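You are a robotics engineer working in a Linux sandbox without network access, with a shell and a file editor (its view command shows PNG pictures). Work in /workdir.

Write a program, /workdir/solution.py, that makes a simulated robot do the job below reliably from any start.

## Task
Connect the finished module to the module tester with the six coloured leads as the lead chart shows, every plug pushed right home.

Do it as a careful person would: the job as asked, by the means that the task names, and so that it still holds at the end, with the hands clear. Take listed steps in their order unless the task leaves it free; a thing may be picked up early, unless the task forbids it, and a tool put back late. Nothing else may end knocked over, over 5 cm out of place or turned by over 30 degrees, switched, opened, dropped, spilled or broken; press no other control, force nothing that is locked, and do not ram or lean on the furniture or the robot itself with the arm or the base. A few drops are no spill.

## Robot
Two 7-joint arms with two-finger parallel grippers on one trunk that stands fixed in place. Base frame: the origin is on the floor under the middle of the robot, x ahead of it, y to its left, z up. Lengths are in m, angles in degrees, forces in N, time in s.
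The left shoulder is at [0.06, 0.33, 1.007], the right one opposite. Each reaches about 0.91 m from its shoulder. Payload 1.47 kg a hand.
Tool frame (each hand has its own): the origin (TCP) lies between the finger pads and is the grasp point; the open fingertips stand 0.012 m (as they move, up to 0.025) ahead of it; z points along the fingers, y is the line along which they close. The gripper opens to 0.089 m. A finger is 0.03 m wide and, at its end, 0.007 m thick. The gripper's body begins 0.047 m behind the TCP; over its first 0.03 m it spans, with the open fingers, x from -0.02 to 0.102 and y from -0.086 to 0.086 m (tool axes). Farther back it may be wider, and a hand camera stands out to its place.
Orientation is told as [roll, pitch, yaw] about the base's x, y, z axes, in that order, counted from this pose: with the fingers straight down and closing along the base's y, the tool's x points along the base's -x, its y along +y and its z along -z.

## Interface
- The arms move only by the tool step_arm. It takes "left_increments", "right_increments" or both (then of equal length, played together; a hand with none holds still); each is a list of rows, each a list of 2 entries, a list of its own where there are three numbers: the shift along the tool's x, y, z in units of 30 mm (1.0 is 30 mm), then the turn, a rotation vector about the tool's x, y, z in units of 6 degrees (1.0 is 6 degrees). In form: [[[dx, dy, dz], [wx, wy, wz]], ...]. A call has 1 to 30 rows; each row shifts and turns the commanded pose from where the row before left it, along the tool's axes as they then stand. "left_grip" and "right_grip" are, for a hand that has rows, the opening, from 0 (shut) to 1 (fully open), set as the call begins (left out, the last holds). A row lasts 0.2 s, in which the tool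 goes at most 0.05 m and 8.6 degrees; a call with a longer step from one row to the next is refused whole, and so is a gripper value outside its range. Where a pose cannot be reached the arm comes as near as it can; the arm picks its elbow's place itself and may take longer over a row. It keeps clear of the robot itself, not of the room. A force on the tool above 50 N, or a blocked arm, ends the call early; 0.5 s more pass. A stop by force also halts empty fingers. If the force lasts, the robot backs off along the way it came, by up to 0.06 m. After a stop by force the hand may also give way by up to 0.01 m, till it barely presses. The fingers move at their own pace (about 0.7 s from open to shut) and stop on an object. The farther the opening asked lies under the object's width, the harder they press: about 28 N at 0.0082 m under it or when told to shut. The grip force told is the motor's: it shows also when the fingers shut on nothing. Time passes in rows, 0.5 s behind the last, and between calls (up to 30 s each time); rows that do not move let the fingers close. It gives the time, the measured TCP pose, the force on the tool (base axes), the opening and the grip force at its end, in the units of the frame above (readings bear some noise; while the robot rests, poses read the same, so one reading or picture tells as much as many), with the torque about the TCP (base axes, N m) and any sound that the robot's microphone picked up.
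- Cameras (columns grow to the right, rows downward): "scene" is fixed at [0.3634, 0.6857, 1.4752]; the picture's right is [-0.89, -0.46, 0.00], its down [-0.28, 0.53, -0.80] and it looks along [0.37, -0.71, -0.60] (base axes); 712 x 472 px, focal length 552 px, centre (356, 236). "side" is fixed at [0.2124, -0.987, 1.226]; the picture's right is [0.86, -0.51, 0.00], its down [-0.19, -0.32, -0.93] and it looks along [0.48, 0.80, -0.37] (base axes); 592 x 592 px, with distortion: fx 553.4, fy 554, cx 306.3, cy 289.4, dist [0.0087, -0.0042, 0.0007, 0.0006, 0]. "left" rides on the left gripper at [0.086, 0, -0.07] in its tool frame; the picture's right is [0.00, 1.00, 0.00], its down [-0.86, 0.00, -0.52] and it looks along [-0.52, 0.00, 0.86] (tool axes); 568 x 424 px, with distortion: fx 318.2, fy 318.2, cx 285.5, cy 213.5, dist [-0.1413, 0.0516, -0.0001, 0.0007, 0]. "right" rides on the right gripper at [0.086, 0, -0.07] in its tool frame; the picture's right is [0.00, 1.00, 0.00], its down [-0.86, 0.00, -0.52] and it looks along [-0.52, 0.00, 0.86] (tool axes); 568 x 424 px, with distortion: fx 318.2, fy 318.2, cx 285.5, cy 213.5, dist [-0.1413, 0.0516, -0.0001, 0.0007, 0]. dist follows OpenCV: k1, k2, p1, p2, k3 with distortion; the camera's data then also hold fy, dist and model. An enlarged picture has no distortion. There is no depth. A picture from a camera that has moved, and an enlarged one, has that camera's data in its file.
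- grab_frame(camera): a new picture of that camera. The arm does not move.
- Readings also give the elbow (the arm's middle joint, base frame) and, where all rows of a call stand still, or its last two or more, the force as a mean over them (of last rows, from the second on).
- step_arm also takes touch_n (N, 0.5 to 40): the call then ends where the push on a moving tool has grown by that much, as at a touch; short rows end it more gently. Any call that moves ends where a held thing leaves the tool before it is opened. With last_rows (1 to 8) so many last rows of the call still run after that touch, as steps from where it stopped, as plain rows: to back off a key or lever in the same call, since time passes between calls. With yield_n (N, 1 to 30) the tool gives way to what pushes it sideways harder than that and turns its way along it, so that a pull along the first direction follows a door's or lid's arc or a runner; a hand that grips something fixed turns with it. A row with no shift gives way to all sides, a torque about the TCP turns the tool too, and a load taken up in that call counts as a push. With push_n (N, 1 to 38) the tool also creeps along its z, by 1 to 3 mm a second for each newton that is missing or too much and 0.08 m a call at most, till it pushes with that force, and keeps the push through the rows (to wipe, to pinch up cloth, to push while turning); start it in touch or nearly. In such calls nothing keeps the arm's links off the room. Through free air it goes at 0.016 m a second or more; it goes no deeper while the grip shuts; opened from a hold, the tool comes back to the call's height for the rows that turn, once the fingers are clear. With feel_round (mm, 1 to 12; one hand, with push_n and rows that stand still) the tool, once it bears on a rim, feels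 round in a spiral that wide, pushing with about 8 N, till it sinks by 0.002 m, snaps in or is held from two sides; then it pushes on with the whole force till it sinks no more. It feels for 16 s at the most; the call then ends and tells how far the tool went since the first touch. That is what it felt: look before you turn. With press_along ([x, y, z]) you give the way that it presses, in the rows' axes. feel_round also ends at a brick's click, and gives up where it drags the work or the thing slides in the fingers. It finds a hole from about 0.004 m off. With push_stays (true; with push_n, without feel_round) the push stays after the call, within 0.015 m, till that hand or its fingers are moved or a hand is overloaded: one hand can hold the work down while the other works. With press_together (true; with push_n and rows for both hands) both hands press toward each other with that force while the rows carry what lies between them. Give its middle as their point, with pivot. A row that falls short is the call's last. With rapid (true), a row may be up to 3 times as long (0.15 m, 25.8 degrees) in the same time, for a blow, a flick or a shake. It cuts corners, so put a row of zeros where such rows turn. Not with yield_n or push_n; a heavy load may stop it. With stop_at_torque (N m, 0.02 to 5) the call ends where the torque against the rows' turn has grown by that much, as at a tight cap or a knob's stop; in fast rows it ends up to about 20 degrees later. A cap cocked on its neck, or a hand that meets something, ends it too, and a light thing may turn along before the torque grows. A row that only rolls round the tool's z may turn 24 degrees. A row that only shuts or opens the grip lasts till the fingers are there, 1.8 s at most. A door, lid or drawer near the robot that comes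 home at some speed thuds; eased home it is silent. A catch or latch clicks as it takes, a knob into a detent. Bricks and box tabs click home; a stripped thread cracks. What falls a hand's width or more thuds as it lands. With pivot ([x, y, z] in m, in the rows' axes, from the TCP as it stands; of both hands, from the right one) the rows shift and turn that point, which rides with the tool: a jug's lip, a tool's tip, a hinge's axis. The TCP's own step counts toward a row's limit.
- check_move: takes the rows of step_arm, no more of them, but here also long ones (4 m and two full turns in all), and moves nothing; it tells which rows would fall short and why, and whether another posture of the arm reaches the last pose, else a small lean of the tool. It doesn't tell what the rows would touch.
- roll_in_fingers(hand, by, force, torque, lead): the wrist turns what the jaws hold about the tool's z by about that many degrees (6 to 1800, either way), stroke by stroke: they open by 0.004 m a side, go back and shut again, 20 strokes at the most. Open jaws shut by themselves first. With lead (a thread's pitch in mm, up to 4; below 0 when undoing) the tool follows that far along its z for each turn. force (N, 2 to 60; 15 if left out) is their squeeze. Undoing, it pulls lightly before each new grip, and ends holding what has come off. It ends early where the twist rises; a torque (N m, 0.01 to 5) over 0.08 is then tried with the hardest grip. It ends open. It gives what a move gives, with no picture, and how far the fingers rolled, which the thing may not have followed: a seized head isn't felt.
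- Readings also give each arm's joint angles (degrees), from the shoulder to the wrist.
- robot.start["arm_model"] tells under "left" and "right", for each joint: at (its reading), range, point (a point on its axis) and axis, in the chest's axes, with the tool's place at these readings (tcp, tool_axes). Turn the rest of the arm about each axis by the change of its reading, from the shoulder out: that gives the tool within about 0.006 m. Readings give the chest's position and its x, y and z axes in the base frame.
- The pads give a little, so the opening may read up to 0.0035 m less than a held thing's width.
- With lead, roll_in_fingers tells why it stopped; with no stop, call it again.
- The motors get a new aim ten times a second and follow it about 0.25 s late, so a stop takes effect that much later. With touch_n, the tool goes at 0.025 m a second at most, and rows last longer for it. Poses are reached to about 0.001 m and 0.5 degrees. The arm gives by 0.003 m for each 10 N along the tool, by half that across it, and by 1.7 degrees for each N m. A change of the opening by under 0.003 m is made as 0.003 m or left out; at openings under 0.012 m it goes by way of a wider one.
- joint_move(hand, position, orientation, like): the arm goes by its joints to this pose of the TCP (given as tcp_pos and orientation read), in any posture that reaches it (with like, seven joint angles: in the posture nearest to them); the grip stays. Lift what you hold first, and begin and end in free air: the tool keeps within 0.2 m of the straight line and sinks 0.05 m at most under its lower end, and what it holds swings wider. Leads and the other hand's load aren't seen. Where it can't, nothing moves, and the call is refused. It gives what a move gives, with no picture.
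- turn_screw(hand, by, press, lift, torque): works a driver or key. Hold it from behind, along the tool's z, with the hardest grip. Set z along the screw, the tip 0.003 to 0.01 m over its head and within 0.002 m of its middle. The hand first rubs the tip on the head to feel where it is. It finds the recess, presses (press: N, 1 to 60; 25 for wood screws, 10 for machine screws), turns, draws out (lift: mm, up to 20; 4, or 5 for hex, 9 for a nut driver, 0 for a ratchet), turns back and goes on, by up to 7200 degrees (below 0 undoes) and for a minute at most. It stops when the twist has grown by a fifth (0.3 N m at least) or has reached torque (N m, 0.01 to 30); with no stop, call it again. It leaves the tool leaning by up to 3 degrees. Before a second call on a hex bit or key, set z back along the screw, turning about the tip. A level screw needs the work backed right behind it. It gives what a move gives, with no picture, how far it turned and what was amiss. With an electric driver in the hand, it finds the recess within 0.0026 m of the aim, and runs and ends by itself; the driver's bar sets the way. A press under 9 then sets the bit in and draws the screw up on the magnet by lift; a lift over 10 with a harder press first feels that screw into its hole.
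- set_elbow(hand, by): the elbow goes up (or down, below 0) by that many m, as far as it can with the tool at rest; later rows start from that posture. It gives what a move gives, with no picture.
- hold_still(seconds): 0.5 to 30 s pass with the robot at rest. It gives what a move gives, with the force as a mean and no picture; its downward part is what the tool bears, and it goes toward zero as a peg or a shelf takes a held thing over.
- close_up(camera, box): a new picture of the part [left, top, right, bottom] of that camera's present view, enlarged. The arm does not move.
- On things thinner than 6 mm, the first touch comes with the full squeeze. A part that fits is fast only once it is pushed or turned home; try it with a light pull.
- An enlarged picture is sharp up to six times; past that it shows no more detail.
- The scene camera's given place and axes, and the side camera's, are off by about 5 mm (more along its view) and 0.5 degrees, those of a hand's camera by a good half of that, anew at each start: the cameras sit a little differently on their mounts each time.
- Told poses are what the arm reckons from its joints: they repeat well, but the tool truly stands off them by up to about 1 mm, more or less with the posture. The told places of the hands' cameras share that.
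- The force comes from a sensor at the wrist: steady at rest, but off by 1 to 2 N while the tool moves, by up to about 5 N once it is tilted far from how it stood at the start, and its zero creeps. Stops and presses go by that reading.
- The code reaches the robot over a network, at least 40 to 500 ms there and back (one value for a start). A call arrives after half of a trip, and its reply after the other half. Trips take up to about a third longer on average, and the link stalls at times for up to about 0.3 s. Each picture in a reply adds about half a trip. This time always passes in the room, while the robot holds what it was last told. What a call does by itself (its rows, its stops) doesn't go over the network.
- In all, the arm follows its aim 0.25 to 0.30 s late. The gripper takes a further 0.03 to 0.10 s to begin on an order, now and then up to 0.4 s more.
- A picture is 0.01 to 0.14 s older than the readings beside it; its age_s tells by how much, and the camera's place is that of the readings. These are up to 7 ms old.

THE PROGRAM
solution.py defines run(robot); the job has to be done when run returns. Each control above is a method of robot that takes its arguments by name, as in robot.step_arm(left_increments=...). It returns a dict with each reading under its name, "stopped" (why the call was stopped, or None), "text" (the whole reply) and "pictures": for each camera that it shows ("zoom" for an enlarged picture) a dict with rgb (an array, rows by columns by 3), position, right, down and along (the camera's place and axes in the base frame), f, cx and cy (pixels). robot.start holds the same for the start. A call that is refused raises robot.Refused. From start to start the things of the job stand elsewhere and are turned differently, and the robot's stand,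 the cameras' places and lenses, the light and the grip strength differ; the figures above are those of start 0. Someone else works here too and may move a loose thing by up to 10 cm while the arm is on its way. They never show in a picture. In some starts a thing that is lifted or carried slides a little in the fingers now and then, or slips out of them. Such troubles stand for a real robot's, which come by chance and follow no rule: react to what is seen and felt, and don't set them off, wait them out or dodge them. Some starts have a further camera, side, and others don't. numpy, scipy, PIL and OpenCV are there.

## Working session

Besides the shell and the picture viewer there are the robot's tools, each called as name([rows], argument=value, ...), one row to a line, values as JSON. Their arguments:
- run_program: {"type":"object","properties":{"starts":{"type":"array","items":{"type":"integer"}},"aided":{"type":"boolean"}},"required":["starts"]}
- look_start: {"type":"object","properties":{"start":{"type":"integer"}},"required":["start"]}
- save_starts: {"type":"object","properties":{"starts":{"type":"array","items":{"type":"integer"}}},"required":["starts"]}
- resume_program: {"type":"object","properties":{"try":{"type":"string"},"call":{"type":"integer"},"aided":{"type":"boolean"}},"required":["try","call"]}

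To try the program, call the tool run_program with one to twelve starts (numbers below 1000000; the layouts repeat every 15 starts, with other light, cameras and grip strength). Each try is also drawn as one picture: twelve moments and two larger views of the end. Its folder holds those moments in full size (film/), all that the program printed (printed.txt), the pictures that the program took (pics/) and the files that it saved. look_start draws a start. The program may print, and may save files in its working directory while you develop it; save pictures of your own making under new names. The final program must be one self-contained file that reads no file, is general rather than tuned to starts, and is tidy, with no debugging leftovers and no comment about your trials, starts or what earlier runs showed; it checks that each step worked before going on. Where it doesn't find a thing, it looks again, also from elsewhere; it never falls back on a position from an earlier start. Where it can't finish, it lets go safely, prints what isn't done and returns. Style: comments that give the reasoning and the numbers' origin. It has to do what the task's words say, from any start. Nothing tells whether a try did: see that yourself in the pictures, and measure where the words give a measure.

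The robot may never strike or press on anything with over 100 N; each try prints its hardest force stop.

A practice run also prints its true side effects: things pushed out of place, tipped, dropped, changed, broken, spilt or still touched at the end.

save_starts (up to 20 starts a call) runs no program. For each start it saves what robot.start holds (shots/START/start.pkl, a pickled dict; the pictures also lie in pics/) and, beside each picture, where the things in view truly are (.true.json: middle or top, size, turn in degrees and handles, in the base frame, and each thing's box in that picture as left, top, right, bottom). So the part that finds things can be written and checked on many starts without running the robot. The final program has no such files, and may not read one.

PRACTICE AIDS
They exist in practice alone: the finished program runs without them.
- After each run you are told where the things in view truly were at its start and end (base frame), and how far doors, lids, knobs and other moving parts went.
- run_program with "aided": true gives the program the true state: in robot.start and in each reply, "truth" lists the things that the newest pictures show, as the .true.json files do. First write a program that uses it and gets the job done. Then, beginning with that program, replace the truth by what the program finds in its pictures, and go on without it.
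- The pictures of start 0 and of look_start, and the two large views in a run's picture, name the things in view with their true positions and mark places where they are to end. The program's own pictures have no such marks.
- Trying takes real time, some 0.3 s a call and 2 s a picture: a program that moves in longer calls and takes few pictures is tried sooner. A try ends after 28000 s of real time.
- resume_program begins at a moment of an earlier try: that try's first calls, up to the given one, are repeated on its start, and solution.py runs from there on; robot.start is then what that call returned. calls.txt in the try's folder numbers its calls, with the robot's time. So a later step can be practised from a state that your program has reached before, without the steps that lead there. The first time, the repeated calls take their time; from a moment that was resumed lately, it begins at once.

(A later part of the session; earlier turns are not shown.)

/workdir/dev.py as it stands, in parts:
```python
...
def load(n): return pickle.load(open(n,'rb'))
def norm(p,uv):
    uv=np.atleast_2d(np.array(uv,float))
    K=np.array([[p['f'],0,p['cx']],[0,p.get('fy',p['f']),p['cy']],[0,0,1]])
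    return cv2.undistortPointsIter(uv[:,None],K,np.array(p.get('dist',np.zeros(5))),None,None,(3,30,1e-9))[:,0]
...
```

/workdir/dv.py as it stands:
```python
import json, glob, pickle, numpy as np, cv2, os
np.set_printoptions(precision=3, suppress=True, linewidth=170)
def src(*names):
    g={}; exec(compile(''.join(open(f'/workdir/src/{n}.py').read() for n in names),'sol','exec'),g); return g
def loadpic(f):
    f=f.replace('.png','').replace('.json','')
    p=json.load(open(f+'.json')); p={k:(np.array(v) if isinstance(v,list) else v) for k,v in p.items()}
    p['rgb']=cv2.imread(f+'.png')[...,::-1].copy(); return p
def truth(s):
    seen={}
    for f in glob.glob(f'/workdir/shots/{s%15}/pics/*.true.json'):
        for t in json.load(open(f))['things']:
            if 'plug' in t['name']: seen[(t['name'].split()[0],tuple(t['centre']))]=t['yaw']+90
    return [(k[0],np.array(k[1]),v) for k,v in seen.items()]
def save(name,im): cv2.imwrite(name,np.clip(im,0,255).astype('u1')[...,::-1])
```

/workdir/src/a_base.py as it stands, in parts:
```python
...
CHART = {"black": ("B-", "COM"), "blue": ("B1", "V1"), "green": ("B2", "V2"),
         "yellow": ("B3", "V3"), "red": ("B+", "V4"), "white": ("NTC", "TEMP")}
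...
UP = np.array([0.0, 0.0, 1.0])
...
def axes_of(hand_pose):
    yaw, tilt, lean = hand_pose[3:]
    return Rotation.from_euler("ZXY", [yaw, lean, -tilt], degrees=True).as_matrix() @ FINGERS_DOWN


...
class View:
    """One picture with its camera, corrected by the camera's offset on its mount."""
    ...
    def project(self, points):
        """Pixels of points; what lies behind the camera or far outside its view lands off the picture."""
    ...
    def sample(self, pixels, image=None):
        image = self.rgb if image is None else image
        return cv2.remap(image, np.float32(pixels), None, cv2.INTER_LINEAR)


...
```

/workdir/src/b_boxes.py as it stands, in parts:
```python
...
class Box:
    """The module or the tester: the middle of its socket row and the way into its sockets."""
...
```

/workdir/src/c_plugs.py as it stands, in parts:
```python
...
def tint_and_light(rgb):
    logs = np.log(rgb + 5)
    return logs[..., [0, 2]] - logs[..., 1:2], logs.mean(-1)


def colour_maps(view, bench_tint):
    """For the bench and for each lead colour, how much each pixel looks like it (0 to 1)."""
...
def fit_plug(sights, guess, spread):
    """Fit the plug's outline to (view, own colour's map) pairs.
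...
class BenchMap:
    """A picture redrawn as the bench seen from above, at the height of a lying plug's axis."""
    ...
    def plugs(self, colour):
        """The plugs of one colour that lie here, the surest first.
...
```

```bash
cd /workdir; cat > lay.py <<'E'
from dv import *
globals().update(src('a_base','b_boxes','c_plugs'))
def corners(b,d0,d1,w,h): return np.array([b.middle+d*b.inward+s*w*b.left+(z-0.045)*UP for d in (d0,d1) for s in (-1,1) for z in (0,h)])
L={}; tiles=[]
for s in range(15):
    d=[x for x in (f'runs/007_start{s}',f'runs/006_start{s}') if os.path.exists(x+'/cal.pkl')][0]
    boxes,offs=pickle.load(open(d+'/cal.pkl','rb')); B={k:Box(k,*v) for k,v in boxes.items()}
    found={c:[] for c in CHART}
    X,Y=np.meshgrid(np.arange(.98,.46,-.002),B['module'].middle[1]-0.13+np.arange(.58,-.58,-.002),indexing='ij'); top=np.zeros(X.shape+(3,)); wt=np.zeros(X.shape)
    for h in ('left','right'):
        for k,f in enumerate(sorted(glob.glob(f'{d}/pics/*{h}.png'))[-3:]):
            v=View(loadpic(f),offs[h])
            if k==0:
                x,y=np.meshgrid(np.arange(.55,.64,.004),v.at[1]+np.arange(-.1,.1,.004)); bt=np.median(tint_and_light(v.sample(v.project(np.stack([x,y,x*0+.74],-1))))[0].reshape(-1,2),0)
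            maps=colour_maps(v,bt); hid=np.zeros(v.rgb.shape[:2],'u1')
            for c in (corners(B['tester'],0,.205,.118,.092),corners(B['module'],0,.04,.118,.085),corners(B['module'],0.04,.25,.115,.118)):
                cv2.fillConvexPoly(hid,cv2.convexHull(np.int32(v.project(c))),1)
            hid[265:,20:185]=1; hid[265:,395:560]=1
            P=np.stack([X,Y,X*0+.744],-1); u=v.project(P); w=v.sample(u,np.float32(hid==0))/np.linalg.norm(P-v.at,axis=-1)
            top[w>wt]=v.sample(u)[w>wt]; wt=np.maximum(w,wt)
            mid=v.at+v.axes[:,2]*(0.7475-v.at[2])/v.axes[2,2]
            bm=BenchMap(v,maps,hid>0,mid,0.25)
            for c in CHART:
                for p in bm.plugs(c):
                    if p.centre[0]>0.96 or p.score<0.88 or abs(p.centre[1]-B['module'].middle[1]+0.13)>0.58: continue
                    q,qual=fit_plug([(v,maps[c])],p,[.006,.004,.0005,12,2]); found[c].append((p.score+qual-np.linalg.norm(q.centre-v.at),q))
    pl={}
    for c in CHART:
        pl[c]=[]
        for sc,q in sorted(found[c],key=lambda t:-t[0]):
            if all(np.linalg.norm(q.centre-o[0])>0.04 for o in pl[c]): pl[c].append((q.centre,q.yaw))
    L[s]=(boxes,pl); m,t=B['module'],B['tester']
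    def rel(b,p): return f'({(p[0]-b.middle)@b.inward*1000:.0f},{(p[0]-b.middle)@b.left*1000:.0f},{p[1]-b.yaw:.0f})'
    print(s,f'M {m.middle[0]:.3f} {m.middle[1]:.3f} {m.yaw:.0f} T {t.middle[0]:.3f} {t.middle[1]:.3f} {t.yaw:.0f}',' '.join(c[:3]+''.join(rel(m if c in('black','blue','yellow') else t,p) for p in pl[c]) for c in CHART))
    tiles.append(top)
pickle.dump(L,open('layouts.pkl','wb'))
save('v/m.png',np.vstack([np.hstack(tiles[i:i+3]) for i in range(0,15,3)]))
E
python lay.py; ls runs/007_start0/pics | grep zoom
```

```text
0 M 0.682 0.003 -3 T 0.687 -0.265 0 bla(-93,-89,-106)(-42,-106,-111) blu(189,267,-25)(213,317,-25) gre(40,-206,-14)(49,-153,-12) yel(38,241,1)(37,185,1) red(149,-257,10)(158,-312,10) whi(-49,78,68)(-102,99,68)
1 M 0.711 0.106 2 T 0.679 -0.169 -3 bla(-134,-32,-62)(-85,-4,-63) blu(69,363,-15)(55,308,-14) gre(166,-210,15)(151,-156,16) yel(102,247,3)(105,192,2) red(80,-248,10)(94,-296,15) whi(-143,72,95)(-87,77,95)
2 M 0.652 0.094 2 T 0.702 -0.167 -3 bla(-125,-57,-96)(-70,-65,-94) blu(212,208,-30)(240,256,-30) gre(102,-207,-10)(112,-151,-8) yel(128,167,-13)(141,221,-13) red(3,-247,-27)(-22,-297,-27) whi(-138,-61,128)(-91,-30,122)
3 M 0.658 0.099 -0 T 0.663 -0.169 0 bla(-95,-11,-78)(-38,-8,-82) blu(201,232,4)(205,176,4) gre(117,-208,-18)(135,-154,-17) yel(84,220,4)(98,164,4) red(44,-322,16)(27,-268,17) whi(-55,135,88)(-111,137,87)
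4 M 0.668 0.112 1 T 0.663 -0.149 -9 bla(-87,-78,-89)(-32,-82,-89) blu(23,302,30)(52,254,30) gre(195,-215,15)(181,-161,15) yel(137,188,-1)(137,243,-1) red(230,-262,1)(231,-318,1) whi(-106,1,107)(-52,18,107)
5 M 0.725 0.149 5 T 0.683 -0.110 1 bla(-136,-58,-116)(-87,-83,-111) blu(97,299,14)(87,351,17) gre(33,-247,-8)(21,-176,4) yel(44,182,-17)(61,229,-12) red(115,-283,-9)(107,-339,-10) whi(-105,-61,87)(-48,-68,88)
6 M 0.718 0.205 -1 T 0.689 -0.065 0 bla(-148,-71,-110)(-97,-90,-107) blu(97,271,39)(132,227,39) gre(128,-219,-1)(127,-164,0) yel(27,189,2)(24,242,-0) red(221,-274,-35)(190,-320,-34) whi(-72,60,84)(-128,65,85)
7 M 0.678 0.101 4 T 0.694 -0.171 5 bla(-100,-4,-92)(-45,7,-89) blu(225,223,22)(247,171,22) gre(63,-215,-8)(72,-160,-9) yel(24,236,-20)(4,186,-15) red(-11,-312,3)(-17,-256,6) whi(-138,13,85)(-82,8,85)
8 M 0.665 0.201 1 T 0.681 -0.065 2 bla(-135,-52,-91)(-82,-52,-91) blu(-4,273,21)(-23,325,21) gre(231,-216,8)(225,-160,7) yel(44,148,6)(39,204,5) red(33,-315,25)(8,-264,25) whi(-41,50,101)(-97,37,102)
9 M 0.663 0.095 6 T 0.689 -0.164 0 bla(-115,-85,-84)(-60,-80,-84) blu(248,283,6)(241,338,7) gre(-30,-212,3)(-34,-155,4) yel(236,227,26)(262,178,27) red(193,-191,12)(204,-246,12) whi(-115,20,107)(-62,36,107)
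10 M 0.687 0.048 2 T 0.673 -0.209 -2 bla(-97,-82,-87)(-153,-85,-87) blu(107,351,5)(108,297,2) gre(159,-226,-13)(171,-171,-12) yel(165,168,-29)(191,218,-28) red(95,-277,-22)(74,-329,-23) whi(-58,35,79)(-114,45,79)
11 M 0.689 0.111 2 T 0.662 -0.158 -0 bla(-95,-46,-84)(-37,-31,87) blu(177,282,17)(164,332,20) gre(18,-206,37)(-16,-161,36) yel(153,208,-20)(133,156,-22) red(217,-224,-26)(192,-275,-28) whi(-111,87,78)(-56,76,78)
12 M 0.690 0.095 1 T 0.672 -0.173 2 bla(-142,-41,-112)(-92,-66,-112) blu(-7,366,2)(-7,310,1) gre(162,-188,14)(175,-242,14) yel(-16,181,-5)(-12,237,-4) red(44,-276,6)(51,-331,6) whi(-121,77,70)(-68,57,70)
13 M 0.689 -0.001 4 T 0.692 -0.275 -1 bla(-158,-90,-65)(-107,-68,-65) blu(221,246,-5)(226,302,-5) gre(88,-204,5)(86,-148,4) yel(25,169,25)(2,220,25) red(113,-267,20)(133,-320,19) whi(-105,37,65)(-54,13,64)
14 M 0.649 0.196 1 T 0.682 -0.061 -2 bla(-105,-13,-115)(-54,-36,-115) blu(122,273,-16)(138,327,-14) gre(190,-187,15)(204,-241,16) yel(141,175,8)(133,230,9) red(67,-361,25)(43,-311,26) whi(-114,51,78)(-59,40,78)
049_zoom.json
049_zoom.png
```

View /workdir/v/m.png

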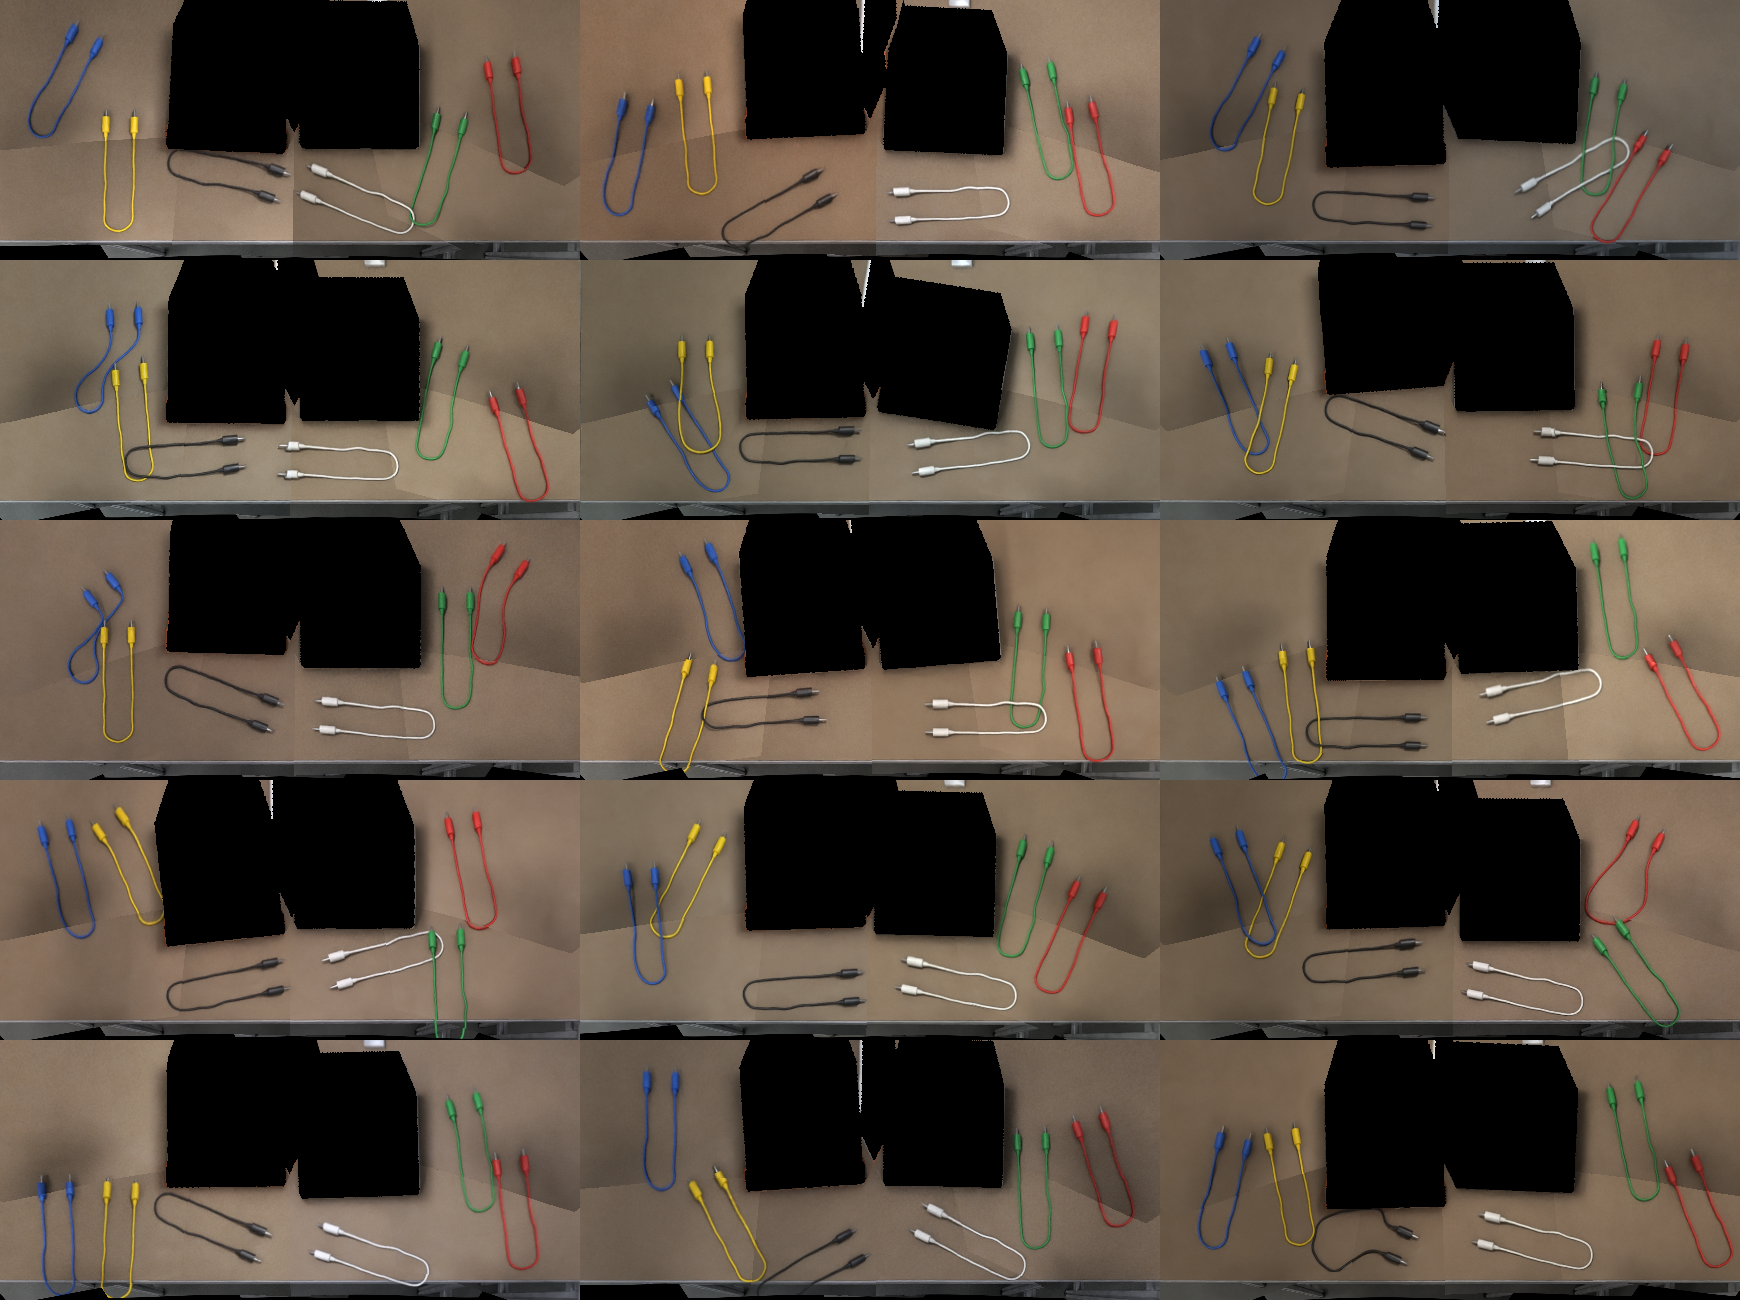

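```bash
cd /workdir; python - <<'E'
from dv import *
globals().update(src('a_base','b_boxes'))
aim=pickle.load(open('runs/007_start0/hand.pkl','rb')); v=View(loadpic('runs/007_start0/pics/049_zoom'),np.zeros(6)); A=axes_of(aim)
print(A[:,0], (aim[:3]-v.at)/np.linalg.norm(aim[:3]-v.at))
Z,Y=np.meshgrid(np.arange(-0.14,0.04,0.00025),np.arange(-0.09,0.09,0.00025),indexing='ij')
im=v.sample(v.project(aim[:3]+Y[...,None]*A[:,1]+Z[...,None]*A[:,2])); im=255*(im/255)**0.6
for k in range(-14,5):
    r=int((k*0.01+0.14)/0.00025); im[min(r,719),::3]=(255,0,0); cv2.putText(im,str(k*10),(0,r),0,0.4,(255,255,0),1)
for k in range(-9,9):
    c=int((k*0.01+0.09)/0.00025); im[::3,c]=(255,0,0); cv2.putText(im,str(k*10),(c,715),0,0.4,(255,255,0),1)
save('v/m.png',im)
E
```

```text
[ 0.444  0.835 -0.326] [ 0.443  0.826 -0.348]
```

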